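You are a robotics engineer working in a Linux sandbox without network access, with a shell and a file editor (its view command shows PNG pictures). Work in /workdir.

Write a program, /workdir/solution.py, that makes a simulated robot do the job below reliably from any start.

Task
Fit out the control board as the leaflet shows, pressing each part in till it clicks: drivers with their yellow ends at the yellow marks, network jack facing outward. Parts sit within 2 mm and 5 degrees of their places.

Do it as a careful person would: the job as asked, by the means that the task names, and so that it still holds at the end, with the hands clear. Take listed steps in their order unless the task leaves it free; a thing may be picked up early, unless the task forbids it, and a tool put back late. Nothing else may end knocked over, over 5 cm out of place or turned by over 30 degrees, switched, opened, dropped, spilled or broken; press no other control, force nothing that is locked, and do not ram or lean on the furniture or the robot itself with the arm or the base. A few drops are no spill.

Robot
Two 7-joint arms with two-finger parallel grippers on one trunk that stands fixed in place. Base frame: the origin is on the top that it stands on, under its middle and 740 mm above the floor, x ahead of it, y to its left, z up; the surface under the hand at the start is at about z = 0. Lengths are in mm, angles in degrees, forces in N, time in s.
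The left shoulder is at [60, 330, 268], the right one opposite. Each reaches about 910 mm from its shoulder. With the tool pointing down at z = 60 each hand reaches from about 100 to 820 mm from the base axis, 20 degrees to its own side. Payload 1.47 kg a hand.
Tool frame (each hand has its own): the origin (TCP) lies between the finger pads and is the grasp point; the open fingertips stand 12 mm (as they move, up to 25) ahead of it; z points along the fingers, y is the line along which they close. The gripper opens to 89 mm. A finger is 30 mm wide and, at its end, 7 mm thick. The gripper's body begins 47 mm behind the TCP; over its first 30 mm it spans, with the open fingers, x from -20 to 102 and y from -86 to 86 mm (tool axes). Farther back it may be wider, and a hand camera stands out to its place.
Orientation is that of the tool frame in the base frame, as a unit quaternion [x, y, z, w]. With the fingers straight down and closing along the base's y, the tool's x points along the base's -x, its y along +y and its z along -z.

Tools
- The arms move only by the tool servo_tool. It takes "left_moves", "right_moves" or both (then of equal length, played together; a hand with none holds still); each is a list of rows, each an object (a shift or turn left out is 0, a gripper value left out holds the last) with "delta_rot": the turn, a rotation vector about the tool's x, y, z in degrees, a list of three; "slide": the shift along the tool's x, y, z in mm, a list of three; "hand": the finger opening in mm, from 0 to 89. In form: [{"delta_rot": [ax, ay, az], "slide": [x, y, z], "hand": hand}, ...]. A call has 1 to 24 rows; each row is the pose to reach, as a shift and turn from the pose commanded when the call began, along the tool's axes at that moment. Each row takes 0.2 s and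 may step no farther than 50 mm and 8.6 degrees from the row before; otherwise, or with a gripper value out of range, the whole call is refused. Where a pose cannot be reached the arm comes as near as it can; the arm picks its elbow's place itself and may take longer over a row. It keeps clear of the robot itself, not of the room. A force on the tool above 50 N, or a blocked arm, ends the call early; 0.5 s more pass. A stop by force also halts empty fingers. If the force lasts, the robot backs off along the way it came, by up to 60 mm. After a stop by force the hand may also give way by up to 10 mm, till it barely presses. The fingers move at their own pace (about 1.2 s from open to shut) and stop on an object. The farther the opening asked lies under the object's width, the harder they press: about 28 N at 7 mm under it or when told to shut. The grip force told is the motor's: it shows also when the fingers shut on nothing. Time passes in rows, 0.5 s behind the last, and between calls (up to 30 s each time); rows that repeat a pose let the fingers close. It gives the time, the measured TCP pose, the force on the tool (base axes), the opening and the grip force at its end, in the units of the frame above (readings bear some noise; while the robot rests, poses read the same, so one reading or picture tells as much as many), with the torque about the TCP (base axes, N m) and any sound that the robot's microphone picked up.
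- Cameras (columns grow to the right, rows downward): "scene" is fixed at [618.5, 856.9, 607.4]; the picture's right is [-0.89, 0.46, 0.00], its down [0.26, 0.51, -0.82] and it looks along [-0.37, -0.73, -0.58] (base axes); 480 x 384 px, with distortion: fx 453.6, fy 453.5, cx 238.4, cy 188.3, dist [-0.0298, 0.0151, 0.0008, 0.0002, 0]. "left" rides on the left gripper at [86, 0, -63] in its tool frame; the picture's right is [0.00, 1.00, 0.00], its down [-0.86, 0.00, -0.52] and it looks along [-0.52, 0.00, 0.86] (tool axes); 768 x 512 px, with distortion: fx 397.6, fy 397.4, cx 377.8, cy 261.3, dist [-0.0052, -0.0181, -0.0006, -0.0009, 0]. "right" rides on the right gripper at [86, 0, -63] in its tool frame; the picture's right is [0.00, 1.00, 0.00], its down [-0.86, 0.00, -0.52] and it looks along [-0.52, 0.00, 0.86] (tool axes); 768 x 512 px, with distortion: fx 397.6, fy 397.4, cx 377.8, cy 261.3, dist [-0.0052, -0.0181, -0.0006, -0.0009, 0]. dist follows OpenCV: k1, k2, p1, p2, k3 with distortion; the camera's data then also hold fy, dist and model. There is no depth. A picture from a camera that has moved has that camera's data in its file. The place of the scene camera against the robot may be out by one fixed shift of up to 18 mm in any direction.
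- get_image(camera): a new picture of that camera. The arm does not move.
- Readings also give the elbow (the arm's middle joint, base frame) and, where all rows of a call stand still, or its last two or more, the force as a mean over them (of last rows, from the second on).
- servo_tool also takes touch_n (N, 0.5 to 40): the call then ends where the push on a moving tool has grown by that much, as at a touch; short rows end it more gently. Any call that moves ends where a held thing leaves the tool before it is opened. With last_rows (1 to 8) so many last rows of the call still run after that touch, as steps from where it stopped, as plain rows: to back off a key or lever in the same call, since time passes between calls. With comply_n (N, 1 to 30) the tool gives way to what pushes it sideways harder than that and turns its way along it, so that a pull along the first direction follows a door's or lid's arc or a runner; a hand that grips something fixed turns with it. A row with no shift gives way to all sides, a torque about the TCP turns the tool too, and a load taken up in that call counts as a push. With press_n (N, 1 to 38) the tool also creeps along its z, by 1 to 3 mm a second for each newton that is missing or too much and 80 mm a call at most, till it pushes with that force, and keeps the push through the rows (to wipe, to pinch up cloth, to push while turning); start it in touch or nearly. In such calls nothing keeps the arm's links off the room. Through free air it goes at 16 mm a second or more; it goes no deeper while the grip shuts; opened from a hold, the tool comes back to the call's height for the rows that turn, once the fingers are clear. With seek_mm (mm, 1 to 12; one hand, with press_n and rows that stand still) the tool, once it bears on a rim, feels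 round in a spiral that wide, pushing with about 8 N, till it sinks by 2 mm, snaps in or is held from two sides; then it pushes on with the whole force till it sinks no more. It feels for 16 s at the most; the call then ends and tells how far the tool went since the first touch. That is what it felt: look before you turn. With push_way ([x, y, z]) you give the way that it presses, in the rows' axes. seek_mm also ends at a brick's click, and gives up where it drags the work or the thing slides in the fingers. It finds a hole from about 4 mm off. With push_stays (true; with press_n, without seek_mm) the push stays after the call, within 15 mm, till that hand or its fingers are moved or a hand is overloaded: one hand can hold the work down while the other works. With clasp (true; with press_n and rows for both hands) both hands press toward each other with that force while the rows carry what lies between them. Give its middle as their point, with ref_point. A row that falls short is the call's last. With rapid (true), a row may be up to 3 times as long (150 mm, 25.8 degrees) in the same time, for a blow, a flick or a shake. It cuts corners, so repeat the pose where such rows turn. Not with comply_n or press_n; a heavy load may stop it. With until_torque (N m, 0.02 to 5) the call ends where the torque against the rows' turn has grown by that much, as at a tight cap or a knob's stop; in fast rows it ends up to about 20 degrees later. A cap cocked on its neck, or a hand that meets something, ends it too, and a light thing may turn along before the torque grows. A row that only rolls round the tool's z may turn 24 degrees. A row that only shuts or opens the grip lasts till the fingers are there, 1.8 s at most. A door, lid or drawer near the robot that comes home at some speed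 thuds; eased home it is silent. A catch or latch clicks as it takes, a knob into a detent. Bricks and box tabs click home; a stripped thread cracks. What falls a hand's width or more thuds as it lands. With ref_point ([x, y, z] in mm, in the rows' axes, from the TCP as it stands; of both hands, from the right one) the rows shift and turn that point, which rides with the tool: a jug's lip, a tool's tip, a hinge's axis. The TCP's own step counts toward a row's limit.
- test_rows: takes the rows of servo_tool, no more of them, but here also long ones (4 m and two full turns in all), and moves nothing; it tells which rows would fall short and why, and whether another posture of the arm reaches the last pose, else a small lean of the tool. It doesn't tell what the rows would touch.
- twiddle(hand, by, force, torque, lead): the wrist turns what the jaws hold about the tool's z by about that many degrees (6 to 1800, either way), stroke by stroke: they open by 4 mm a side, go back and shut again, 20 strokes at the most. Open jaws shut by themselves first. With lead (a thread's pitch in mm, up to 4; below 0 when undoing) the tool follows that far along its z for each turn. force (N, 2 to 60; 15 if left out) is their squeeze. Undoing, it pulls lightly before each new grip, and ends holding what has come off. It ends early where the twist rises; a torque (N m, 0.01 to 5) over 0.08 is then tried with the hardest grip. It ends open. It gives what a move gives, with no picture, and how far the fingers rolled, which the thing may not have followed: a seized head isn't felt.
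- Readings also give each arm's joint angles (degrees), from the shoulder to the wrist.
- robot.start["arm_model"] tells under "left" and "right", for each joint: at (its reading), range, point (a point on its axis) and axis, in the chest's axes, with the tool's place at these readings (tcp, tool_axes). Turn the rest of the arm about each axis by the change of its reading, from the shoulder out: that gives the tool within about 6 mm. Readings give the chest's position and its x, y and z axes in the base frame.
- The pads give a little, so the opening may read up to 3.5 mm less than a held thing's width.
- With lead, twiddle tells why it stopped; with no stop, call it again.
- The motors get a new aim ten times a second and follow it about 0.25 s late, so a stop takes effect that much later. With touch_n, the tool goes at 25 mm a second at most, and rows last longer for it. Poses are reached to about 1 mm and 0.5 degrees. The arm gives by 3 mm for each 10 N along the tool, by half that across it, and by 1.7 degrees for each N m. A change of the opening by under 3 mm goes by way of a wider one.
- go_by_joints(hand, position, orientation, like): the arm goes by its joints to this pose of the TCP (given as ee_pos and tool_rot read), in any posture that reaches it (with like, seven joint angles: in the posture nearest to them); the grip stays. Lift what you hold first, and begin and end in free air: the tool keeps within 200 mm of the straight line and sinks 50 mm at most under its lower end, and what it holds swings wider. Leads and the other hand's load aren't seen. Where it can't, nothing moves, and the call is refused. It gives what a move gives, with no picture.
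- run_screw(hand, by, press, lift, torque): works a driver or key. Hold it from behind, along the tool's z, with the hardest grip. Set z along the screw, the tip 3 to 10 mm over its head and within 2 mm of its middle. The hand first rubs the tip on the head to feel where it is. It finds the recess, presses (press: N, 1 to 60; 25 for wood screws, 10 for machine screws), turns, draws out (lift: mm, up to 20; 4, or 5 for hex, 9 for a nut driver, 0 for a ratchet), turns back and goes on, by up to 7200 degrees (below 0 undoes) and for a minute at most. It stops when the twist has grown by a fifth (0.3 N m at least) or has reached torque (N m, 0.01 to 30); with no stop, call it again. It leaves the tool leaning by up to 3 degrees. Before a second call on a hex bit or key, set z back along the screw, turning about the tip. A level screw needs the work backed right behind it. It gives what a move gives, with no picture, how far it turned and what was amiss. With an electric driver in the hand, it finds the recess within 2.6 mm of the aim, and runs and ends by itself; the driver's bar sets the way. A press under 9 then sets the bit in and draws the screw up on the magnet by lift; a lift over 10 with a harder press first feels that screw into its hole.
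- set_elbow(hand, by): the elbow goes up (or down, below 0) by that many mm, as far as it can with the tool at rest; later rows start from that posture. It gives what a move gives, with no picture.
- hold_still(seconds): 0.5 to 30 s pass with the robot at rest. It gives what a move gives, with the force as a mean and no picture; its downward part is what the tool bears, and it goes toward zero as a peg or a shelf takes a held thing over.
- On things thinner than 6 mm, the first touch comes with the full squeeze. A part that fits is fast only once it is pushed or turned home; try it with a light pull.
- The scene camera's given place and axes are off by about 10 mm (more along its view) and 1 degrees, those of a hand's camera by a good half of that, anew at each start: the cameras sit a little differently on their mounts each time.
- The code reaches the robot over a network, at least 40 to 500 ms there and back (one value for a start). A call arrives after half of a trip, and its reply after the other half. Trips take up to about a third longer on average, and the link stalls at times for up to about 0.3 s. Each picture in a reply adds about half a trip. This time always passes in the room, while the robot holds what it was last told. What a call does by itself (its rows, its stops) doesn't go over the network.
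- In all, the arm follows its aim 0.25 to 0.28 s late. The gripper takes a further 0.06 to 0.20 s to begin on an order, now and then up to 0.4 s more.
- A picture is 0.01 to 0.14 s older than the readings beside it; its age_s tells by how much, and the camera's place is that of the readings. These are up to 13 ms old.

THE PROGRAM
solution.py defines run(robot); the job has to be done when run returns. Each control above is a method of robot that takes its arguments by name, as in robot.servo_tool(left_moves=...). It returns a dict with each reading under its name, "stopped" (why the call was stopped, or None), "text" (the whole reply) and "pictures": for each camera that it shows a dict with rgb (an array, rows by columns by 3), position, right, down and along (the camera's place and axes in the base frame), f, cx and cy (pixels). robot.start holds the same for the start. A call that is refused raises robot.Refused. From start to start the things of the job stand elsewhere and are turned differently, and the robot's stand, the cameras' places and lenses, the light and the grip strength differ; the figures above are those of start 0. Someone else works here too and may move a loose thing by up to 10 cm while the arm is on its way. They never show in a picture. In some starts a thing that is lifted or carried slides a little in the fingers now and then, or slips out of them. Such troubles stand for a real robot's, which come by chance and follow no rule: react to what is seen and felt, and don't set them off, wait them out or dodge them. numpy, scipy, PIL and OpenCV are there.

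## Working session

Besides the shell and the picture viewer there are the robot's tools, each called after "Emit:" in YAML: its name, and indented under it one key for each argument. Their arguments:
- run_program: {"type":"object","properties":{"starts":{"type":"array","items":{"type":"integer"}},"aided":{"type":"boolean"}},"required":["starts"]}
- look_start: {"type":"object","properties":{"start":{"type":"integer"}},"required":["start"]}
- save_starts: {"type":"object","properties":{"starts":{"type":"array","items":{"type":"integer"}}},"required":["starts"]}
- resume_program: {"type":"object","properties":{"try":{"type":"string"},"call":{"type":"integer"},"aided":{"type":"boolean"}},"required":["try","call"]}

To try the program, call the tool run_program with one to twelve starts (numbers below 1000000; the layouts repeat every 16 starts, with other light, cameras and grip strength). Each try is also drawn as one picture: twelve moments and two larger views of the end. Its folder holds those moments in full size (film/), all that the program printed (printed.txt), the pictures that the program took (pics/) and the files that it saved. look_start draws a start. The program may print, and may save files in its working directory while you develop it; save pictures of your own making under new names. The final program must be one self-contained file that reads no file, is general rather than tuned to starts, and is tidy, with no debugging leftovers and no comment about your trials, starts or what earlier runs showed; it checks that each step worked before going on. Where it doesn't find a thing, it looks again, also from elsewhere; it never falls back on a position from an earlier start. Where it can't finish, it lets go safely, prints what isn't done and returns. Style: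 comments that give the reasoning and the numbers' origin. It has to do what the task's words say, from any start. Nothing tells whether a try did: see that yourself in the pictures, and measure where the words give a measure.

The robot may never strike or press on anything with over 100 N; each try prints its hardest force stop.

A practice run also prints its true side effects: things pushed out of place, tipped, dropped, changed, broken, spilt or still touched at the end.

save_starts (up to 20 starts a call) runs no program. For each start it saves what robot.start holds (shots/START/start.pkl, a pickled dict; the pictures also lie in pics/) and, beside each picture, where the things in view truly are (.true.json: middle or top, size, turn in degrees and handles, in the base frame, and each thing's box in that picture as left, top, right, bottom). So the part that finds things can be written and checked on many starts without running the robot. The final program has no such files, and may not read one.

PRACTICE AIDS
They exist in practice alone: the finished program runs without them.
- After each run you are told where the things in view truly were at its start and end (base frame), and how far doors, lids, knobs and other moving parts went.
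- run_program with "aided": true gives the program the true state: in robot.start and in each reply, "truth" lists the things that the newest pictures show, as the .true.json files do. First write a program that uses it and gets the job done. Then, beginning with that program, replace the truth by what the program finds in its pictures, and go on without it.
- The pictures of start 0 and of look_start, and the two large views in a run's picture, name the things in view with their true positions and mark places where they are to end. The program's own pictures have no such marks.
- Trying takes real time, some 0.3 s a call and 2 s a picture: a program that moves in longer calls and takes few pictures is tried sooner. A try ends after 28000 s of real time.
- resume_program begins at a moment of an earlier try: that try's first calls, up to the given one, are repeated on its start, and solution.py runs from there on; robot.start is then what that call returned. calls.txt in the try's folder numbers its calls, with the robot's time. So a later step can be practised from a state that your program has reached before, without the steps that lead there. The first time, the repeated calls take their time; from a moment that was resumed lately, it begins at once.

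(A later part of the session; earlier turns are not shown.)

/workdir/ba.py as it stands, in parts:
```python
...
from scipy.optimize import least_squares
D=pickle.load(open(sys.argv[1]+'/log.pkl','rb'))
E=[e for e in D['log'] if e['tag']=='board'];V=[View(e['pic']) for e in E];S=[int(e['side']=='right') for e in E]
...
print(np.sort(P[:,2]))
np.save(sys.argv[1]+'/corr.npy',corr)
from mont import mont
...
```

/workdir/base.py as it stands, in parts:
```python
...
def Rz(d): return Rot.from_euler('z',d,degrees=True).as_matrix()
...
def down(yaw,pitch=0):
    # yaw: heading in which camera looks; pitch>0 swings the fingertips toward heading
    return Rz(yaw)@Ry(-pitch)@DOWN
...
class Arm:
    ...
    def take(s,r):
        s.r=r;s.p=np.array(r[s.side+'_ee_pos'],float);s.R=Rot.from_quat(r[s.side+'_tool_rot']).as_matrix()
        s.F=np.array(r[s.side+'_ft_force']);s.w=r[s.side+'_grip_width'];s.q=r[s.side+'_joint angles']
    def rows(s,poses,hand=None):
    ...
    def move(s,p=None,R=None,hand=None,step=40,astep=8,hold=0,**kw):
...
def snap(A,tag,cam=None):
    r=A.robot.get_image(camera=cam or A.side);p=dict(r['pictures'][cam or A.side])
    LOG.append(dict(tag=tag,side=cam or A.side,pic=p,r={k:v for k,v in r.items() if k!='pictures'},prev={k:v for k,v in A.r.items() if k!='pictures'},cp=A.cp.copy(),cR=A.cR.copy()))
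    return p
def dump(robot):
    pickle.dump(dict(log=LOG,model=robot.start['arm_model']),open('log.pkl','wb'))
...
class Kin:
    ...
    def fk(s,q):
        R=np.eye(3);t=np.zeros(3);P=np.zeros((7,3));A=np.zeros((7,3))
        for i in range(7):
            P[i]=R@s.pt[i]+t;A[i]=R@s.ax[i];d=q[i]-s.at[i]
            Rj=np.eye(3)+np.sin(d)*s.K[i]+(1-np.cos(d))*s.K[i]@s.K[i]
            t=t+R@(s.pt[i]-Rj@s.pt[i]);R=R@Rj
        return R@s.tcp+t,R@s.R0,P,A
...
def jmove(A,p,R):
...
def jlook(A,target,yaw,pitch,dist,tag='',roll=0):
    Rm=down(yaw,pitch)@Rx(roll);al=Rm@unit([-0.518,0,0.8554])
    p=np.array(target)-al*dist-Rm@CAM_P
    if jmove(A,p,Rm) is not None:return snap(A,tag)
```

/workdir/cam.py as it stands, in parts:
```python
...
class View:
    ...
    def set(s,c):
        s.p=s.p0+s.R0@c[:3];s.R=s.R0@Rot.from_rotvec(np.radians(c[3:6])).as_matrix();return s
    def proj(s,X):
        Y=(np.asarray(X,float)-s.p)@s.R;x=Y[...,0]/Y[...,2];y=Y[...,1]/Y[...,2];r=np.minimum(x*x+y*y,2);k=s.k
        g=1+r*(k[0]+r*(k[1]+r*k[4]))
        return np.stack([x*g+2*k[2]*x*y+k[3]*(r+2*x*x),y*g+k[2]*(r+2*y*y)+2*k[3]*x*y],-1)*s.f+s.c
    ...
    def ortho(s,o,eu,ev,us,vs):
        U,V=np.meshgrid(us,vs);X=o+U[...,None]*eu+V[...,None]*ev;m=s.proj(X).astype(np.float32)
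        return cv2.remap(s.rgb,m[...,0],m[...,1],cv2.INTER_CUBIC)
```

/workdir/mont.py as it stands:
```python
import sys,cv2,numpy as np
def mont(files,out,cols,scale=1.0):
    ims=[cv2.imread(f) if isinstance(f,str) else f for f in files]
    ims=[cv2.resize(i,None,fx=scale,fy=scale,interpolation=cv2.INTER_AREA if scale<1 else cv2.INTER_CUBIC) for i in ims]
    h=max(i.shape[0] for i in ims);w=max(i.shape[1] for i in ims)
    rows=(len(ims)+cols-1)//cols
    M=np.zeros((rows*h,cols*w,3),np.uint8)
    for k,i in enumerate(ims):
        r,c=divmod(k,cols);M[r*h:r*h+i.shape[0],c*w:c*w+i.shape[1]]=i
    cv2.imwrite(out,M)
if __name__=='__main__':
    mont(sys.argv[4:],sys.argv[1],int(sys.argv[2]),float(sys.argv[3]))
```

```bash
cd /workdir; cat > ba2.py <<'E'
from cam import *
from scipy.optimize import least_squares
RUN=sys.argv[1]
D=pickle.load(open(RUN+'/log.pkl','rb'))
E=[e for e in D['log'] if e['tag']=='board'];V=[View(e['pic']) for e in E];S=[int(e['side']=='right') for e in E]
corr=np.load(RUN+'/corr.npy');z0=15.8
eu=Rz(-135)@[1,0,0];ev=Rz(-45)@[1,0,0];us=np.arange(-110,110,.25);vs=np.arange(70,-70,-.25)
o=np.array([335,222,z0])
for v,s in zip(V,S):v.set(corr[s])
O=[cv2.cvtColor(v.ortho(o,eu,ev,us,vs),cv2.COLOR_RGB2GRAY).astype(np.float32) for v in V]
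O=[cv2.GaussianBlur(a,(0,0),1)-cv2.GaussianBlur(a,(0,0),6) for a in O]
ref=4
pts=cv2.goodFeaturesToTrack(O[ref],300,0.02,12).reshape(-1,2).astype(int)
obs=[];X=[];h=12;w=12
for x,y in pts:
    if min(x,y)<h+w or x>len(us)-h-w-1 or y>len(vs)-h-w-1:continue
    T=O[ref][y-h:y+h+1,x-h:x+h+1];cur=[]
    for i,a in enumerate(O):
        m=cv2.matchTemplate(a[y-h-w:y+h+w+1,x-h-w:x+h+w+1],T,cv2.TM_CCOEFF_NORMED)
        _,mx,_,(a_,b_)=cv2.minMaxLoc(m)
        if mx<0.9 or min(a_,b_)==0 or max(a_,b_)==2*w:continue
        sub=lambda l,c,r:0.5*(l-r)/(l-2*c+r)
        dx=a_-w+sub(*m[b_,a_-1:a_+2]);dy=b_-w+sub(*m[b_-1:b_+2,a_])
        cur.append((len(X),i,*V[i].proj(o+eu*(us[x]+dx*.25)+ev*(vs[y]-dy*.25))))
    if len(cur)>=8: obs+=cur;X.append(o+eu*us[x]+ev*vs[y])
obs=np.array(obs);X=np.array(X);pi=obs[:,0].astype(int);vi=obs[:,1].astype(int)
K=[Kin(D['model'][s],s) for s in('left','right')]
FK=[K[s].fk(np.radians(e['prev'][e['side']+'_joint angles'])) for e,s in zip(E,S)]
P0=[(v.p0.copy(),v.R0.copy(),v.f.copy()) for v in V]
def fit(use,name):
    n=6+6+7+1
    sig=np.r_[[5]*3,[.6]*3,[3*use[0]+1e-4]*3,[.3*use[0]+1e-5]*3,[.3*use[1]+1e-5]*7,.01*use[2]+1e-6]
    def res(x):
        c=x[:2*n].reshape(2,n)*sig;P=x[2*n:].reshape(-1,3);r=np.zeros((len(obs),2))
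        for i,(v,s) in enumerate(zip(V,S)):
            p,R,f=P0[i];_,_,JP,JA=FK[i];dq=np.radians(c[s,12:19])
            wv=np.radians(c[s,9:12])+dq@JA
            v.p0=p+c[s,6:9]+np.cross(np.radians(c[s,9:12]),p-K[s].pt[0])+dq@np.cross(JA,p-JP);v.R0=Rot.from_rotvec(wv).as_matrix()@R;v.f=f*(1+c[s,19])
            m=vi==i;r[m]=v.set(c[s]).proj(P[pi[m]])-obs[m,2:]
        return np.r_[r.ravel(),x[:2*n]*.3]
    r=least_squares(res,np.r_[np.zeros(2*n),X.ravel()],loss='soft_l1',f_scale=.4,max_nfev=30)
    c=r.x[:2*n].reshape(2,n)*sig;c[:,19]*=100;P=r.x[2*n:].reshape(-1,3);R=res(r.x)[:-2*n].reshape(-1,2)
    print(name,'med',np.median(np.abs(R)),'z',np.median(P[:,2]));print(c)
    print(np.array([np.median(R[vi==i],0) for i in range(len(V))]).T)
fit([0,0,0],'mount');fit([1,0,0],'base');fit([0,0,1],'f');fit([0,1,0],'joint');fit([1,1,1],'all')
E
python3 ba2.py runs/005_start0
```

```text
mount med 0.4614978176069826 z 16.650580826951618
[[ 4.4   1.91 -3.14  0.32  0.19  0.71  0.   -0.    0.   -0.   -0.   -0.    0.   -0.    0.   -0.    0.   -0.   -0.   -0.  ]
 [ 0.55 -1.02 12.45  0.03 -0.6   0.07 -0.    0.   -0.    0.    0.    0.    0.   -0.    0.   -0.    0.   -0.    0.    0.  ]]
[[-0.   -0.25 -0.72  1.17  0.34  0.76  0.09 -0.34 -0.99 -0.13  0.18  0.27 -0.66 -1.18 -0.73  0.83  0.36  0.5   0.33]
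 [ 0.01  1.15  0.96 -0.53  0.43 -0.68 -0.93 -0.74  0.2   0.21 -0.82 -0.29 -0.18 -0.1  -0.11  1.27  2.19 -0.18  0.26]]
base med 0.19744410628842957 z 15.494966247023385
[[ 3.8   1.81 -0.47  0.4   0.33  0.25  0.25  1.18  0.02 -0.09  0.06 -0.31 -0.   -0.    0.   -0.   -0.   -0.    0.   -0.  ]
 [ 0.75 -0.63 13.25  0.06 -0.66  0.42  0.93 -0.62 -1.07 -0.08 -0.01  0.2   0.   -0.    0.   -0.   -0.   -0.   -0.    0.  ]]
[[ 0.01  0.26 -0.13  0.51 -0.23 -0.22  0.11  0.16  0.03 -0.16 -0.04  0.01 -0.01 -0.49  0.17  0.98  0.43 -0.02 -0.3 ]
 [-0.06 -0.12  0.26 -0.08  0.1  -0.05 -0.45 -0.15  0.25  0.17 -0.17  0.09 -0.81 -0.04 -0.89  0.7   0.58  0.08  0.17]]
f med 0.43729288948797773 z 17.130143516491493
[[ 4.68  2.22 -0.94  0.43  0.17  0.66  0.   -0.    0.   -0.   -0.   -0.    0.   -0.    0.   -0.    0.   -0.    0.   -5.22]
 [ 0.27 -1.06  8.63  0.02 -0.51  0.08 -0.    0.   -0.    0.    0.    0.    0.   -0.    0.   -0.    0.   -0.   -0.   -1.89]]
[[-0.04 -0.38 -0.54  1.13  0.25  0.6   0.07 -0.31 -1.04 -0.33  0.15  0.25 -0.66 -1.07 -0.6   0.81  0.28  0.56  0.38]
 [ 0.08  1.07  0.95 -0.38  0.32 -0.77 -0.9  -0.64  0.13  0.23 -0.79 -0.24 -0.33 -0.07 -0.14  1.46  2.14 -0.19  0.26]]
joint med 0.1365671572350493 z 17.424847577391887
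[[ 4.03  1.69 -0.99  0.33  0.26  0.48 -0.    0.    0.   -0.    0.   -0.    0.05 -0.33  0.05  0.   -0.01  0.1  -0.07 -0.  ]
 [ 0.24  0.01 11.74  0.08 -0.45  0.42 -0.   -0.   -0.   -0.    0.    0.   -0.09  0.31  0.13 -0.33 -0.18  0.2   0.07  0.  ]]
[[ 0.01  0.11  0.05  0.13 -0.14 -0.14  0.16  0.11 -0.02 -0.13 -0.3  -0.03  0.05 -0.03 -0.01  0.92  0.26 -0.04 -0.03]
 [-0.03  0.06 -0.01 -0.09  0.21 -0.04 -0.54 -0.16  0.26  0.11  0.02 -0.15 -0.1  -0.01 -0.7   0.61  0.35 -0.05  0.35]]
all med 0.1383287880834132 z 18.22508955386257
[[ 4.1   1.73 -0.04  0.36  0.24  0.45  0.51  0.28  1.26 -0.01  0.01 -0.08  0.08 -0.25  0.06  0.   -0.02  0.08  0.03 -0.38]
 [-0.27 -0.31 11.59  0.06 -0.25  0.09 -0.51 -0.28 -1.26 -0.19 -0.   -0.08 -0.08 -0.21  0.19 -0.16 -0.17  0.19  0.42  0.49]]
[[-0.    0.14  0.06  0.12 -0.17 -0.1   0.17  0.11 -0.02 -0.06 -0.16 -0.07  0.06 -0.02 -0.04  0.72  0.35 -0.02 -0.1 ]
 [-0.03  0.    0.   -0.08  0.21 -0.03 -0.49 -0.14  0.29  0.1   0.11 -0.18 -0.04 -0.1  -0.72  0.62  0.39 -0.07  0.27]]
```

```bash
cd /workdir; cat >> ba2.py <<'E'
# free per-view refinement
sigv=np.array([.3,.3,.3,.1,.1,.1])
def apply(c,e):
    s=int(e['side']=='right');v=View(e['pic']);_,_,JP,JA=K[s].fk(np.radians(e['prev'][e['side']+'_joint angles']));dq=np.radians(c[s,6:13])
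    v.p0=v.p0+dq@np.cross(JA,v.p0-JP);v.R0=Rot.from_rotvec(dq@JA).as_matrix()@v.R0;return v.set(c[s])
sig=np.r_[[5]*3,[.6]*3,[.3]*7];n=13;nv=len(V)
def res(x):
    c=x[:2*n].reshape(2,n)*sig;d=x[2*n:2*n+6*nv].reshape(-1,6)*sigv;P=x[2*n+6*nv:].reshape(-1,3);r=np.zeros((len(obs),2))
    for i,(v,s) in enumerate(zip(V,S)):
        p,R,f=P0[i];_,_,JP,JA=FK[i];dq=np.radians(c[s,6:13])
        v.p0=p+dq@np.cross(JA,p-JP);v.R0=Rot.from_rotvec(dq@JA).as_matrix()@R;v.f=f
        m=vi==i;r[m]=v.set(c[s,:6]+d[i]).proj(P[pi[m]])-obs[m,2:]
    return np.r_[r.ravel(),x[:2*n+6*nv]*.25]
r=least_squares(res,np.r_[np.zeros(2*n+6*nv),X.ravel()],loss='soft_l1',f_scale=.3,max_nfev=30);res(r.x)
c=r.x[:2*n].reshape(2,n)*sig;P=r.x[2*n+6*nv:].reshape(-1,3);print(c,np.median(np.abs(r.fun[:len(obs)*2])));print(r.x[2*n:2*n+6*nv].reshape(-1,6)*sigv)
zz=np.median(P[:,2]);m=np.abs(P[:,2]-zz)<1;pl=np.linalg.lstsq(np.c_[P[m,:2]-[335,222],np.ones(m.sum())],P[m,2],rcond=None)[0];print('plane',pl*[57.3,57.3,1])
it=iter(V);ALL=[next(it) if e['tag']=='board' else apply(c,e) for e in D['log']]
pickle.dump(dict(V=ALL,tags=[e['tag'] for e in D['log']],plane=pl,c=c),open(RUN+'/views.pkl','wb'))
E
sed -i 's/^fit(\[0,0,0\].*//' ba2.py; python3 ba2.py runs/005_start0
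cat > o1.py <<'E'
from cam import *
D=pickle.load(open('runs/005_start0/views.pkl','rb'));V=D['V'];pl=D['plane']
o=np.array([335,222,pl[2]]);eu=Rz(-135)@[1,0,0];ev=Rz(-45)@[1,0,0];eu[2]=eu[:2]@pl[:2];ev[2]=ev[:2]@pl[:2]
k=9;us=np.arange(-105,105,1/k);vs=np.arange(65,-65,-1/k)
im=V[3].ortho(o,eu,ev,us,vs)[:,:,::-1].copy();im=(255*(im/255.)**.7).astype(np.uint8)
for u in range(-100,101,10):
    x=int((u+105)*k);cv2.putText(im,str(u),(x-10,12),0,.45,(0,0,255))
    for v in range(-60,61,10):cv2.circle(im,(x,int((65-v)*k)),1,(0,0,255),-1)
for v in range(-60,61,10):cv2.putText(im,str(v),(0,int((65-v)*k)+4),0,.45,(0,0,255))
cv2.imwrite('v/a.png',im);print(V[3].p)
E
python3 o1.py
```

```text
[[ 4.09  0.92 -1.53  0.22  0.27 -0.02  0.06  0.06  0.04 -0.05  0.01  0.01  0.02]
 [-0.78 -1.14 12.51  0.   -0.17 -0.17 -0.02  0.17  0.04 -0.02  0.03 -0.09 -0.02]] 0.05112075132598193
[[ 0.   -0.06 -0.85 -0.02  0.02  0.02]
 [ 0.04 -0.04  0.15  0.04 -0.02 -0.02]
 [ 0.17  0.08 -0.16 -0.04  0.    0.01]
 [ 0.1   0.27 -0.06 -0.01  0.02  0.04]
 [-0.05 -0.06  0.16 -0.04 -0.02 -0.02]
 [-0.23 -0.01  0.02 -0.01 -0.01 -0.02]
 [ 0.02 -0.1   0.14  0.07  0.02 -0.02]
 [-0.   -0.14  0.27  0.02  0.01  0.02]
 [-0.05  0.09 -0.05  0.01 -0.01  0.01]
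 [-0.28  0.03  0.07 -0.05 -0.13 -0.05]
 [ 0.04 -0.13  0.32  0.06 -0.01  0.03]
 [ 0.15  0.06  0.    0.01  0.04 -0.02]
 [ 0.02 -0.07  0.07  0.08  0.06  0.06]
 [-0.03  0.05 -0.32  0.04 -0.06 -0.01]
 [ 0.01 -0.16 -0.37  0.03 -0.06  0.03]
 [ 0.17  0.11  0.16 -0.04  0.07 -0.01]
 [-0.06  0.22  0.04 -0.17  0.1  -0.02]
 [-0.   -0.11  0.09 -0.01 -0.01  0.01]
 [-0.04  0.   -0.13  0.   -0.02 -0.03]]
plane [ 0.32 -0.23 14.49]
[337.65 218.13 200.53]
```

View /workdir/v/a.png

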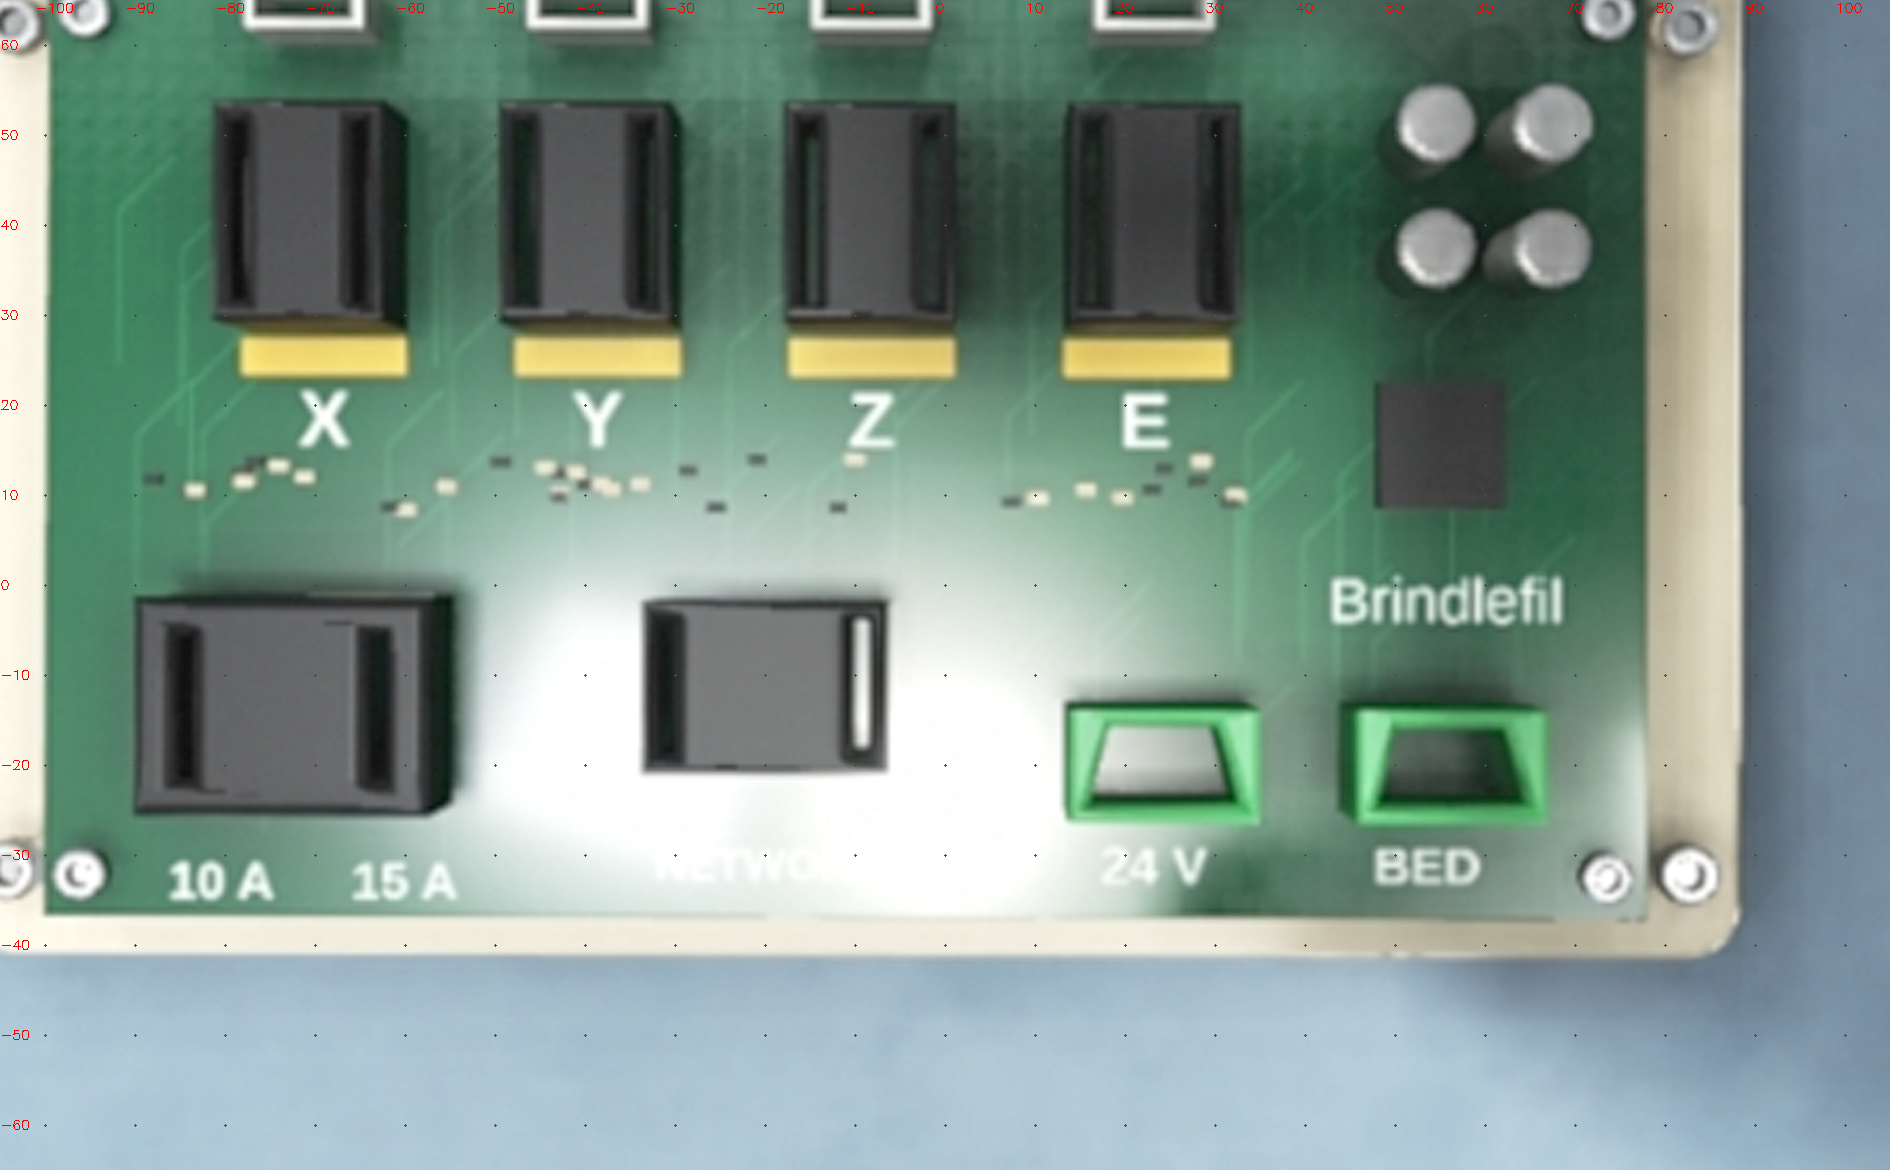

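```bash
cd /workdir; cat > geo.py <<'E'
import numpy as np, cv2
from scipy.spatial.transform import Rotation

def unit(v):
    v = np.asarray(v, float)
    return v / np.linalg.norm(v, axis=-1, keepdims=True)

def turn(vector):
    return cv2.Rodrigues(np.radians(np.asarray(vector, float)))[0]

class Pose:
    def __init__(self, p=(0, 0, 0), R=None):
        self.p = np.array(p, float)
        self.R = np.eye(3) if R is None else np.array(R, float)
    def __mul__(self, other):
        return Pose(self.p + self.R @ other.p, self.R @ other.R)
    def __call__(self, points):
        return np.asarray(points, float) @ self.R.T + self.p
    def inv(self):
        return Pose(-self.R.T @ self.p, self.R.T)
    def moved(self, twist):
        twist = np.asarray(twist, float)
        return Pose(self.p + twist[:3], turn(twist[3:]) @ self.R if len(twist) > 3 else self.R)
    def since(self, other):
        return np.r_[self.p - other.p, Rotation.from_matrix(self.R @ other.R.T).as_rotvec(degrees=True)]
    def __repr__(self):
        return '%s %s' % (np.round(self.p, 2), np.round(Rotation.from_matrix(self.R).as_euler('ZYX', degrees=True), 2))

class Shape:
    def __init__(self, boxes, step=4.0):
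        self.material = [b[0] for b in boxes]
        self.lo = np.array([b[1:7:2] for b in boxes], float)
        self.hi = np.array([b[2:7:2] for b in boxes], float)
        mids, halves, src = [], [], []
        for k, (b, lo, hi) in enumerate(zip(boxes, self.lo, self.hi)):
            if len(b) > 7:
                continue
            for a in range(3):
                length = hi[a] - lo[a]
                if length < 2:
                    continue
                n = max(1, round(length / step))
                for t in (np.arange(n) + 0.5) / n:
                    for s1 in (0, 1):
                        for s2 in (0, 1):
                            w = np.roll([t, s1, s2], a)
                            if hi[2] - lo[2] < 0.5 and w[2] == 0: continue
                            mids.append(lo + w * (hi - lo))
                            halves.append(np.eye(3)[a] * min(length / n / 2, length / 2 - 0.5))
                            src.append((k, *w))
        self.mids, self.halves, self.src = np.array(mids), np.array(halves), np.array(src)

def cast(bodies, origin, rays):
    depth = np.full(len(rays), np.inf)
    label = np.full((len(rays), 3), -1)
    rows = np.arange(len(rays))
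    for k, (shape, pose) in enumerate(bodies):
        o = pose.R.T @ (origin - pose.p)
        d = rays @ pose.R
        inv = 1 / np.where(np.abs(d) < 1e-9, 1e-9, d)[:, None, :]
        t0, t1 = (shape.lo - o) * inv, (shape.hi - o) * inv
        enter = np.minimum(t0, t1)
        near, far = enter.max(2), np.maximum(t0, t1).min(2)
        near[(near > far) | (near < 0)] = np.inf
        box = near.argmin(1)
        t = near[rows, box]
        hit = t < depth
        depth[hit] = t[hit]
        label[hit] = np.c_[np.full(len(rays), k), box, enter[rows, box].argmax(1)][hit]
    return depth, label

class View:
    def __init__(self, pic, pose=None):
        self.rgb = pic['rgb']
        self.img = self.rgb.astype(np.float32)
        self.f = np.array([pic['f'], pic.get('fy', pic['f'])])
        self.c = np.array([pic['cx'], pic['cy']])
        self.k = np.array(pic.get('dist', np.zeros(5)), float)
        self.told = Pose(pic['position'], Rotation.from_matrix(np.array([pic['right'], pic['down'], pic['along']]).T).as_matrix())
        self.pose = pose or self.told
    def project(self, points):
        Y = (np.asarray(points, float) - self.pose.p) @ self.pose.R
        z = np.maximum(Y[..., 2], 1e-3)
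        x, y, k = Y[..., 0] / z, Y[..., 1] / z, self.k
        r = np.minimum(x * x + y * y, 2.0)
        g = 1 + r * (k[0] + r * (k[1] + r * k[4]))
        return np.stack([x * g + 2 * k[2] * x * y + k[3] * (r + 2 * x * x), y * g + k[2] * (r + 2 * y * y) + 2 * k[3] * x * y], -1) * self.f + self.c
    def rays(self, pixels):
        K = np.array([[self.f[0], 0, self.c[0]], [0, self.f[1], self.c[1]], [0, 0, 1]])
        n = cv2.undistortPoints(np.asarray(pixels, float).reshape(-1, 1, 2), K, self.k).reshape(-1, 2)
        return unit(np.c_[n, np.ones(len(n))]) @ self.pose.R.T
    def on_level(self, pixels, z):
        d = self.rays(pixels)
        return self.pose.p + d * ((z - self.pose.p[2]) / d[:, 2])[:, None]
    def inside(self, pixels, margin=0):
        h, w = self.rgb.shape[:2]
        return (pixels[..., 0] > margin) & (pixels[..., 0] < w - 1 - margin) & (pixels[..., 1] > margin) & (pixels[..., 1] < h - 1 - margin)

def visible_edges(view, shape, pose, others=()):
    X, H = pose(shape.mids), shape.halves @ pose.R.T
    uv = view.project(X)
    along = view.project(X + H) - uv
    length = np.linalg.norm(along, axis=1)
    idx = np.flatnonzero(view.inside(uv, 6) & (length > 1.0))
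    if not len(idx): return idx
    bodies = [(shape, pose), *others]
    dist = np.linalg.norm(X[idx] - view.pose.p, axis=1)
    depth, _ = cast(bodies, view.pose.p, unit(X[idx] - view.pose.p))
    keep = depth > dist - 0.3
    idx, dist = idx[keep], dist[keep]
    if not len(idx): return idx
    n = along[idx, ::-1] * [1, -1] / length[idx, None]
    sides = []
    for s in (-0.8, 0.8):
        d, l = cast(bodies, view.pose.p, view.rays(uv[idx] + s * n))
        sides.append((d, l, np.array([bodies[b][0].material[k] if b >= 0 else '' for b, k, _ in l])))
    (d0, l0, m0), (d1, l1, m1) = sides
    differ = (m0 != m1) | (l0[:, 2] != l1[:, 2]) | (np.abs(np.minimum(d0, 1e4) - np.minimum(d1, 1e4)) > 2.5)
    return idx[differ & (np.minimum(d0, d1) > dist - 6)]

def find_edges(view, X, H, reach):
    uv = view.project(X)
    along = view.project(X + H) - uv
    n = unit(along[:, ::-1] * [1, -1])
    offs = np.arange(-reach - 1, reach + 1.01, 0.5)
    grid = uv[:, None, None] + offs[None, :, None, None] * n[:, None, None] + np.linspace(-0.8, 0.8, 5)[None, None, :, None] * along[:, None, None]
    g = grid.reshape(len(X), -1, 2).astype(np.float32)
    prof = cv2.remap(view.img, g[..., 0], g[..., 1], cv2.INTER_CUBIC, borderMode=cv2.BORDER_REPLICATE).reshape(len(X), len(offs), 5, 3).mean(2)
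    G = np.linalg.norm(prof[:, 2:] - prof[:, :-2], axis=2)
    a, b, c = G[:, :-2], G[:, 1:-1], G[:, 2:]
    d = offs[2:-2] + 0.25 * (a - c) / np.minimum(a - 2 * b + c, -1e-6)
    score = np.where((b >= a) & (b >= c) & (b > 3), np.sqrt(b) * np.exp(-0.5 * (offs[2:-2] / (0.6 * reach)) ** 2), 0)
    j = score.argmax(1); r = np.arange(len(X))
    ok = score[r, j] > 0
    return uv, n, np.where(ok, d[r, j], 0), np.where(ok, b[r, j], 0)

def draw(view, bodies, k=3, box=None, gamma=0.7):
    pts = []
    for i, (s, p) in enumerate(bodies):
        idx = visible_edges(view, s, p, bodies[:i] + bodies[i + 1:])
        if len(idx):
            X, H = p(s.mids[idx]), s.halves[idx] @ p.R.T
            pts.append(np.stack([view.project(X - H * .5), view.project(X + H * .5)], 1))
    pts = np.concatenate(pts) if pts else np.zeros((0, 2, 2))
    if box is None:
        a = np.maximum(pts.reshape(-1, 2).min(0) - 12, 0).astype(int); b = (pts.reshape(-1, 2).max(0) + 12).astype(int)
    else: a, b = np.array(box[:2]), np.array(box[2:])
    im = view.rgb[a[1]:b[1], a[0]:b[0], ::-1]
    if k > 20: k = k / max(im.shape)
    im = cv2.resize((255 * (im / 255.) ** gamma).astype(np.uint8), None, fx=k, fy=k, interpolation=cv2.INTER_CUBIC)
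    for q in pts:
        q = (((q - a + .5) * k - .5) * 16).astype(int); cv2.line(im, tuple(q[0]), tuple(q[1]), (255, 0, 255), 1, cv2.LINE_AA, 4)
    return im
E
cat > fitboard.py <<'E'
from geo import *
import pickle,sys,cam
from mont import mont
from scipy.optimize import least_squares
np.set_printoptions(precision=2,suppress=True,linewidth=170)
D=pickle.load(open('runs/005_start0/log.pkl','rb'));W=pickle.load(open('runs/005_start0/views.pkl','rb'))
V=[View(e['pic'],Pose(v.p,v.R)) for e,v in zip(D['log'],W['V'])];B=[i for i,t in enumerate(W['tags']) if t=='board']
P=dict(pw=89,ph=52.5,du=-57.8,pitch=30.45,dv=24.5,dw=9.2,dl=11.8,dh=8.5,y0=7.7,y1=12.3,yw=9.3,cv=47.6,cw=6.2,cl=2.7,ch=6.,
 fu=-60,fv=-28,fw=15.8,fl=11.3,fh=9.,nu=-8.5,nv=-26,nw=13,nl=9,nh=8.5,tu=35,tp=30.45,tv=-34,tw=10,tl=6.3,th=8.,qu=65,qv=0,qw=7,qh=1.5,bw=102,bl=58.5,bz=-8.)
def board(P):
    g=lambda m,u,v,w,l,z0,z1:(m,u-w,u+w,v-l,v+l,z0,z1)
    b=[g('pcb',0,0,P['pw'],P['ph'],-1.6,0),g('plate',0,0,P['bw'],P['bl'],-15,P['bz'])]
    for i in range(4):
        u=P['du']+i*P['pitch']
        b+=[g('black',u,P['dv'],P['dw'],P['dl'],0,P['dh']),('yellow',u-P['yw'],u+P['yw'],P['y0'],P['y1'],0,.1),g('white',u,P['cv'],P['cw'],P['cl'],0,P['ch'])]
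    b+=[g('black',P['fu'],P['fv'],P['fw'],P['fl'],0,P['fh']),g('black',P['nu'],P['nv'],P['nw'],P['nl'],0,P['nh']),g('black',P['qu'],P['qv'],P['qw'],P['qw'],0,P['qh'])]
    b+=[g('green',P['tu']+i*P['tp'],P['tv'],P['tw'],P['tl'],0,P['th']) for i in (0,1)]
    b+=[g('cap',u,v,4,4,0,12)+(0,) for u in (62,74) for v in (20,33)]
    return Shape(b,6)
pose=Pose([335,222,14.5],turn([0,0,-135]))*Pose([-11.1,15.3,0])
keys=list(P);x=np.array([P[k] for k in keys],float)
if __name__=='__main__':
  poses={i:pose for i in B}
  for it,reach in enumerate((5,4,3,2,1.5,1.5)):
    S=board(dict(zip(keys,x)));obs={}
    dlo=[];dhi=[]
    for j in range(len(x)):
        y=x.copy();y[j]+=1e-3;S2=board(dict(zip(keys,y)));dlo.append((S2.lo-S.lo)*1e3);dhi.append((S2.hi-S.hi)*1e3)
    dlo=np.array(dlo);dhi=np.array(dhi);k=S.src[:,0].astype(int);w=S.src[:,1:]
    dM=dlo[:,k]*(1-w)+dhi[:,k]*w
    n=len(x);A=[];r=[];wt=[]
    for a,i in enumerate(B):
        v=V[i];ps=poses[i];idx=visible_edges(v,S,ps);X=ps(S.mids[idx]);uv,nn,d,g=find_edges(v,X,S.halves[idx]@ps.R.T,reach)
        dark=(uv[:,1]>330)&(np.abs(uv[:,0]-378)>120)
        J=np.stack([((v.project(X+e*.01)-uv)*nn).sum(1)/.01 for e in np.eye(3)],1)
        M=np.zeros((len(X),n+6*len(B)));M[:,:n]=np.einsum('ij,kij->ik',J@ps.R,dM[:,idx]);M[:,n+6*a:n+6*a+3]=J;M[:,n+6*a+3:n+6*a+6]=np.cross(X-ps.p,J)*np.pi/180
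        A.append(M);r.append(d);wt.append(np.minimum(g,20)/20*~dark)
    A=np.vstack(A);r=np.concatenate(r);wt=np.concatenate(wt);dx=np.zeros(A.shape[1])
    reg=np.r_[np.full(n,.1),np.full(6*len(B),.01)];reg[keys.index('pitch')]=1e5
    off=np.zeros_like(dx);off[keys.index('pitch')]=30-x[keys.index('pitch')] if it>1 else 0
    for _ in range(8):
        ww=wt/(1+((r-A@dx)/(reach/5))**2);dx=np.linalg.solve(A.T@(A*ww[:,None])+np.diag(reg),A.T@(ww*r)+reg*off)
    x+=dx[:n]
    for a,i in enumerate(B):poses[i]=poses[i].moved(dx[n+6*a:n+6*a+6])
    print(np.median(np.abs(r-A@dx)[wt>0]))
  print({k:round(float(v),2) for k,v in zip(keys,x)})
  for i in B:print(i,poses[i])
  S=board(dict(zip(keys,x)));mont([draw(V[i],[(S,poses[i])],950) for i in (1,4,6,19)],'v/a.png',2)
E
python3 fitboard.py
```

```text
0.22961942638841293
0.21209016125943636
0.19536338402560705
0.18289578034889364
0.17021942907703252
0.16980751162555371
{'pw': 87.74, 'ph': 51.83, 'du': -57.01, 'pitch': 30.0, 'dv': 23.68, 'dw': 8.95, 'dl': 12.0, 'dh': 8.23, 'y0': 7.56, 'y1': 11.67, 'yw': 9.05, 'cv': 46.15, 'cw': 6.26, 'cl': 2.41, 'ch': 6.58, 'fu': -58.04, 'fv': -27.83, 'fw': 15.34, 'fl': 11.4, 'fh': 9.15, 'nu': -7.99, 'nv': -25.84, 'nw': 12.76, 'nl': 9.03, 'nh': 8.34, 'tu': 33.97, 'tp': 30.01, 'tv': -33.96, 'tw': 9.86, 'tl': 5.86, 'th': 8.88, 'qu': 65.0, 'qv': 0.13, 'qw': 7.14, 'qh': 0.53, 'bw': 101.91, 'bl': 57.91, 'bz': -8.32}
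0 [353.68 218.89  18.05] [-135.17    0.07    0.34]
1 [352.61 220.02  16.73] [-135.14    0.04   -0.03]
2 [354.54 219.78  16.93] [-135.09    0.05    0.29]
3 [353.65 218.82  17.11] [-135.15   -0.      0.1 ]
4 [354.45 219.65  17.12] [-135.13    0.09    0.09]
5 [354.45 219.51  17.03] [-135.12    0.06    0.11]
6 [354.24 218.14  16.92] [-135.23    0.09    0.28]
7 [353.58 217.86  16.99] [-135.13   -0.05    0.19]
8 [352.84 218.2   17.03] [-135.14    0.03    0.18]
15 [353.63 218.96  17.9 ] [-135.11   -0.02    0.22]
16 [352.61 219.94  16.56] [-135.14    0.06    0.02]
17 [354.42 219.73  16.74] [-135.11    0.03    0.23]
18 [353.66 218.95  16.95] [-135.14   -0.03    0.1 ]
19 [354.33 219.62  16.76] [-135.15    0.03    0.09]
20 [354.42 219.52  16.8 ] [-135.11    0.04    0.21]
21 [354.37 218.17  16.85] [-135.07   -0.12   -0.01]
22 [353.65 218.9   16.63] [-135.11    0.06    0.3 ]
23 [352.6  218.92  16.85] [-135.17   -0.01   -0.01]
24 [352.9  218.15  16.85] [-135.16   -0.03    0.17]
```

View /workdir/v/a.png

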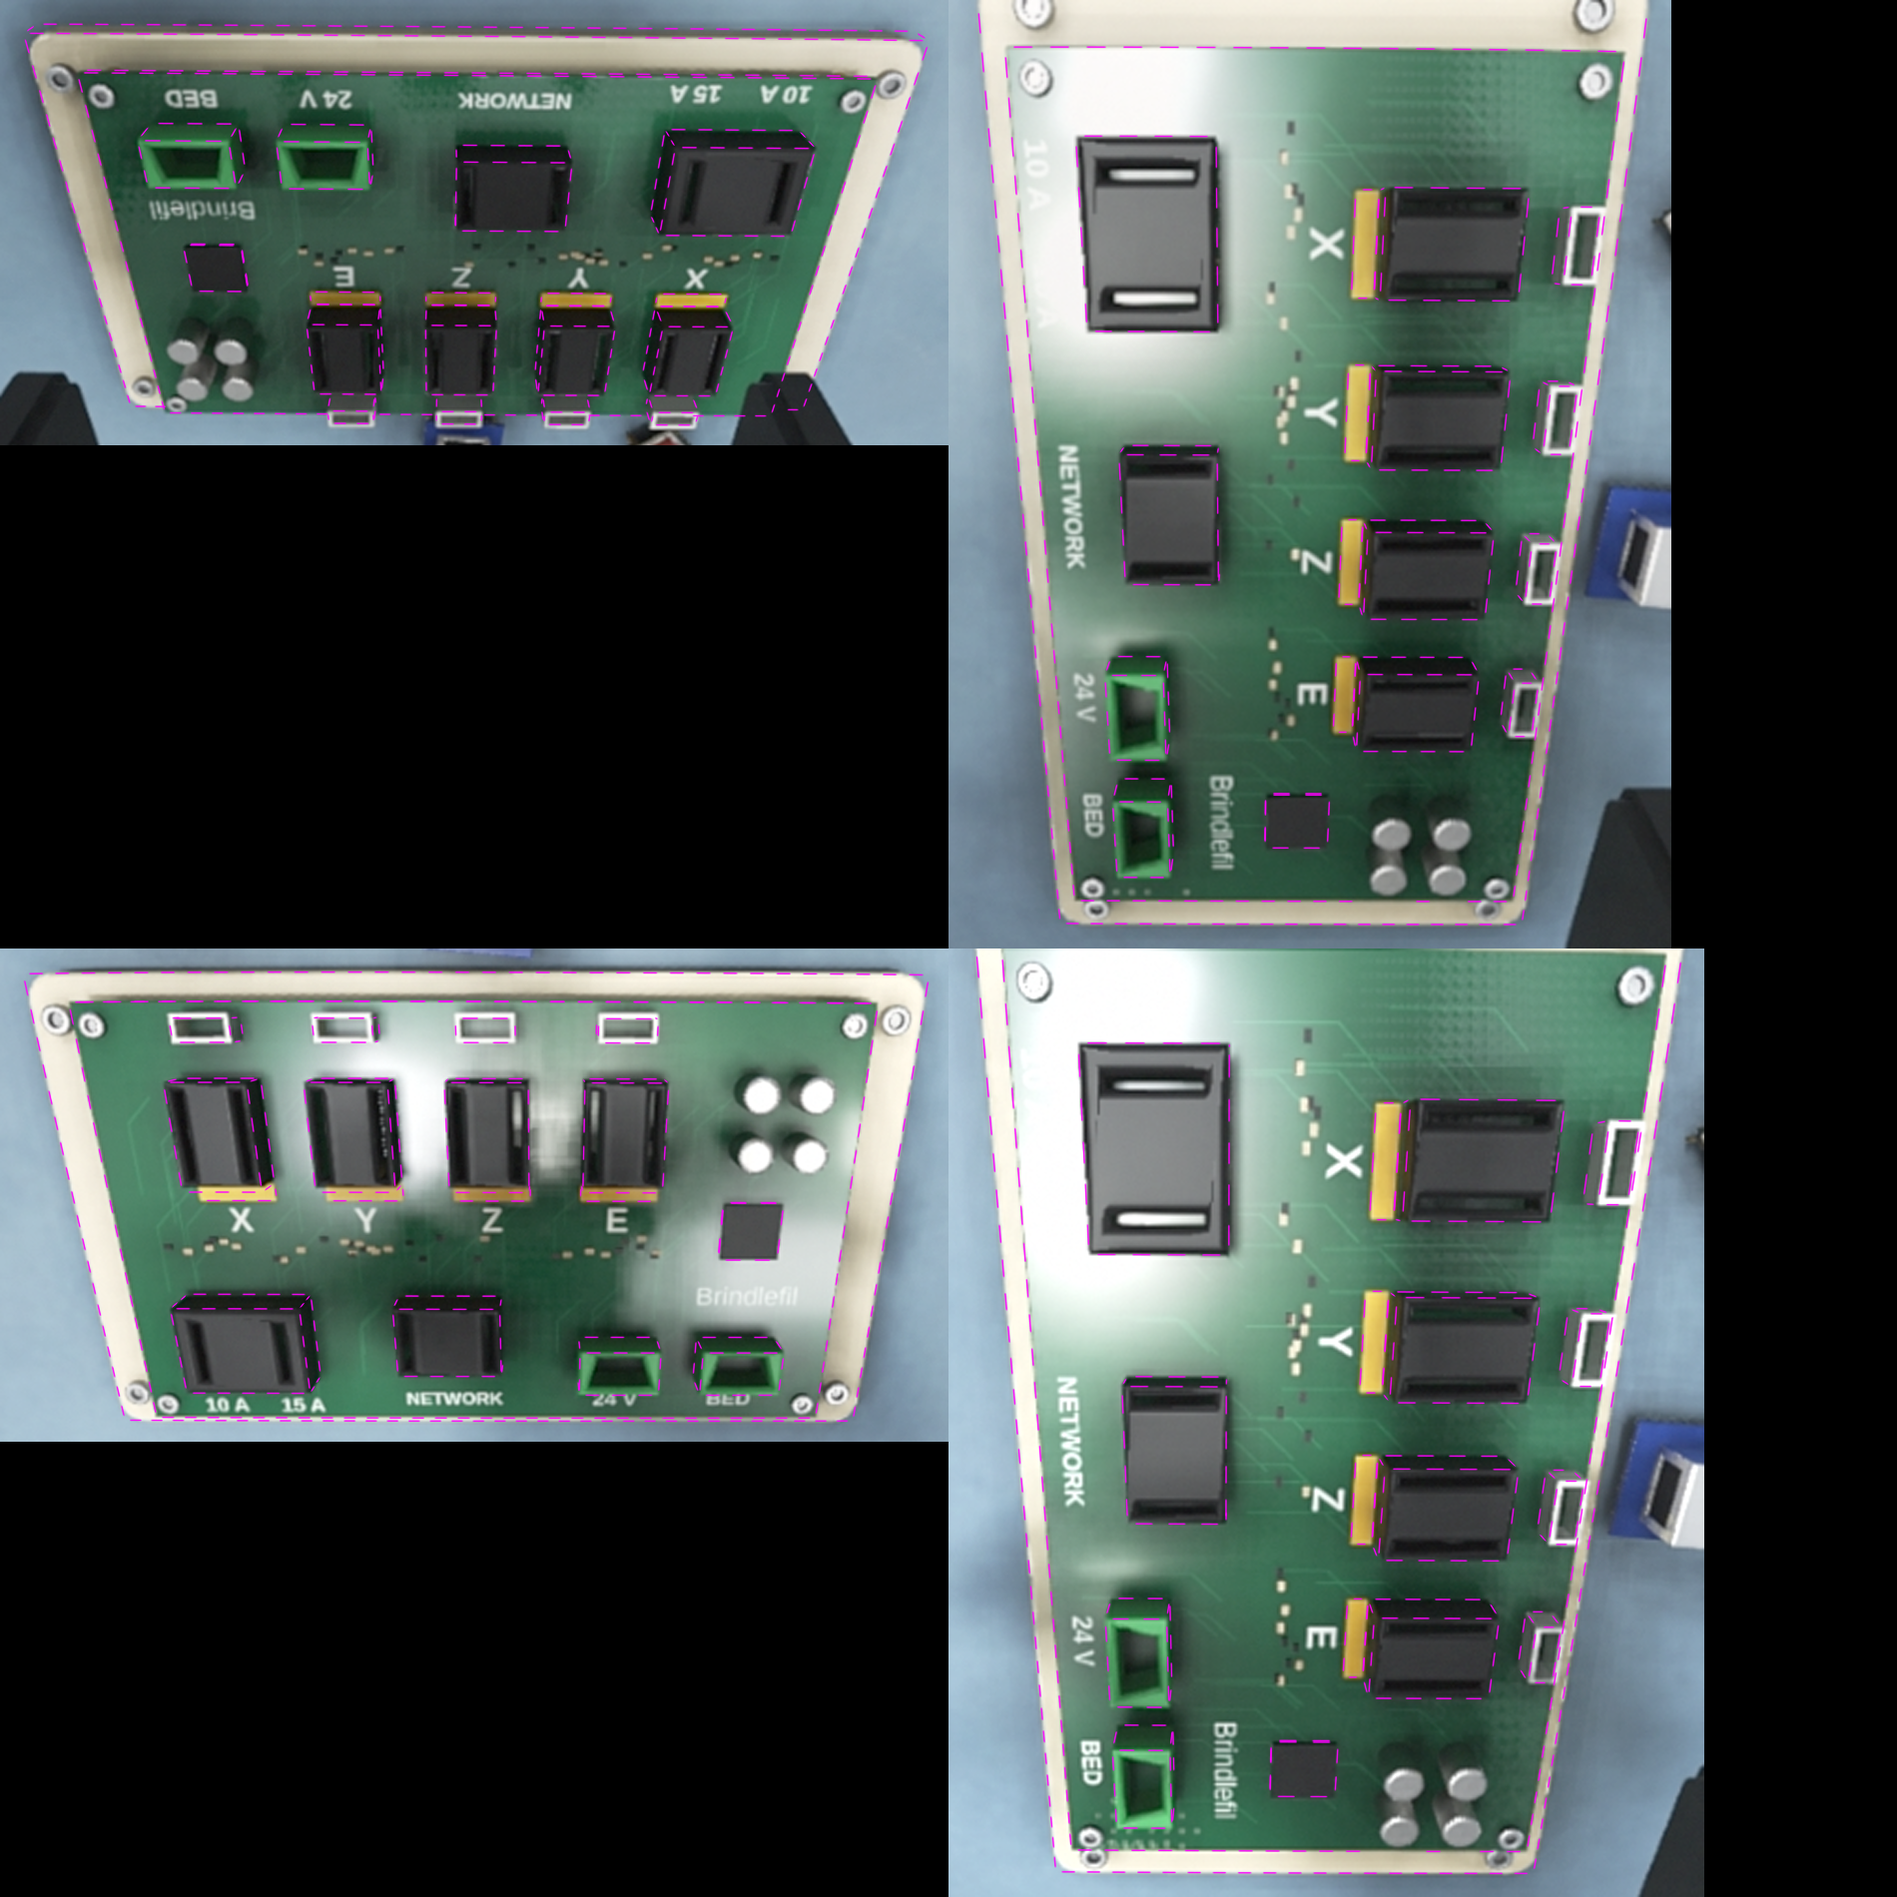

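```bash
cd /workdir; cat > solution.py <<'E'
import sys; sys.path.insert(0,'/workdir')
from base import *
BO={0:[353.6,219],5:[283,149],6:[353,219]}
def run(robot):
    L=Arm(robot,'left');R=Arm(robot,'right')
    s=int(os.getcwd().split('start')[-1]);B=np.array([*BO[s],16.])
    R.move(R.p+[0,0,90]);jmove(R,[260,-170,380],down(-30))
    for A in (L,R):
        for off,yaw,pitch,d,roll in [((0,0),-45,-20,350,0),((-110,-110),-45,-20,280,0),((100,100),-45,-20,280,0),((0,0),-45,0,200,0),((-50,50),-90,-15,220,20),((0,0),-135,0,190,0),((0,0),180,-15,190,-15),((0,0),135,0,190,0),((30,0),45,0,190,0)]:
            jlook(A,B+[*off,0],yaw,pitch,d,'board',roll)
        t=np.array([B[0]-110,B[1]+0,0]) if A is R else np.array([B[0]+90,B[1]+230,0])
        t=np.array([300,330,0]) if s==0 else np.array([380,350,0]) if s==5 else np.array([420,380,0])
        jmove(A,t+[0,0,90],down(-45))
        for w in (89,60,40,25,15,5,0):
            A.move(hand=w);snap(A,'own')
        for w in (0,20,40):
            A.move(t+[0,0,35],hand=w,hold=3);r=A.move(t+[0,0,15],step=1,touch_n=3);print('touch',A.side,w,A.w,A.p,A.F)
            r=robot.hold_still(seconds=.5);A.take(r);print('   ',A.p,A.F)
        A.move(t+[0,0,90],hand=0)
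        t=B+Rz(-135)@[-27,24,0];A.move(t+[0,0,70]);A.move(t+[0,0,45],hold=1);snap(A,'board');r=A.move(t+[0,0,20],step=1.1,touch_n=3);print('touch socket',A.side,A.p,A.F)
        A.move(A.cp+[0,0,100],hand=89)
        if A is L: jmove(L,[350,500,300],down(-90))
    dump(robot)
E
```

```text
(no output)
```

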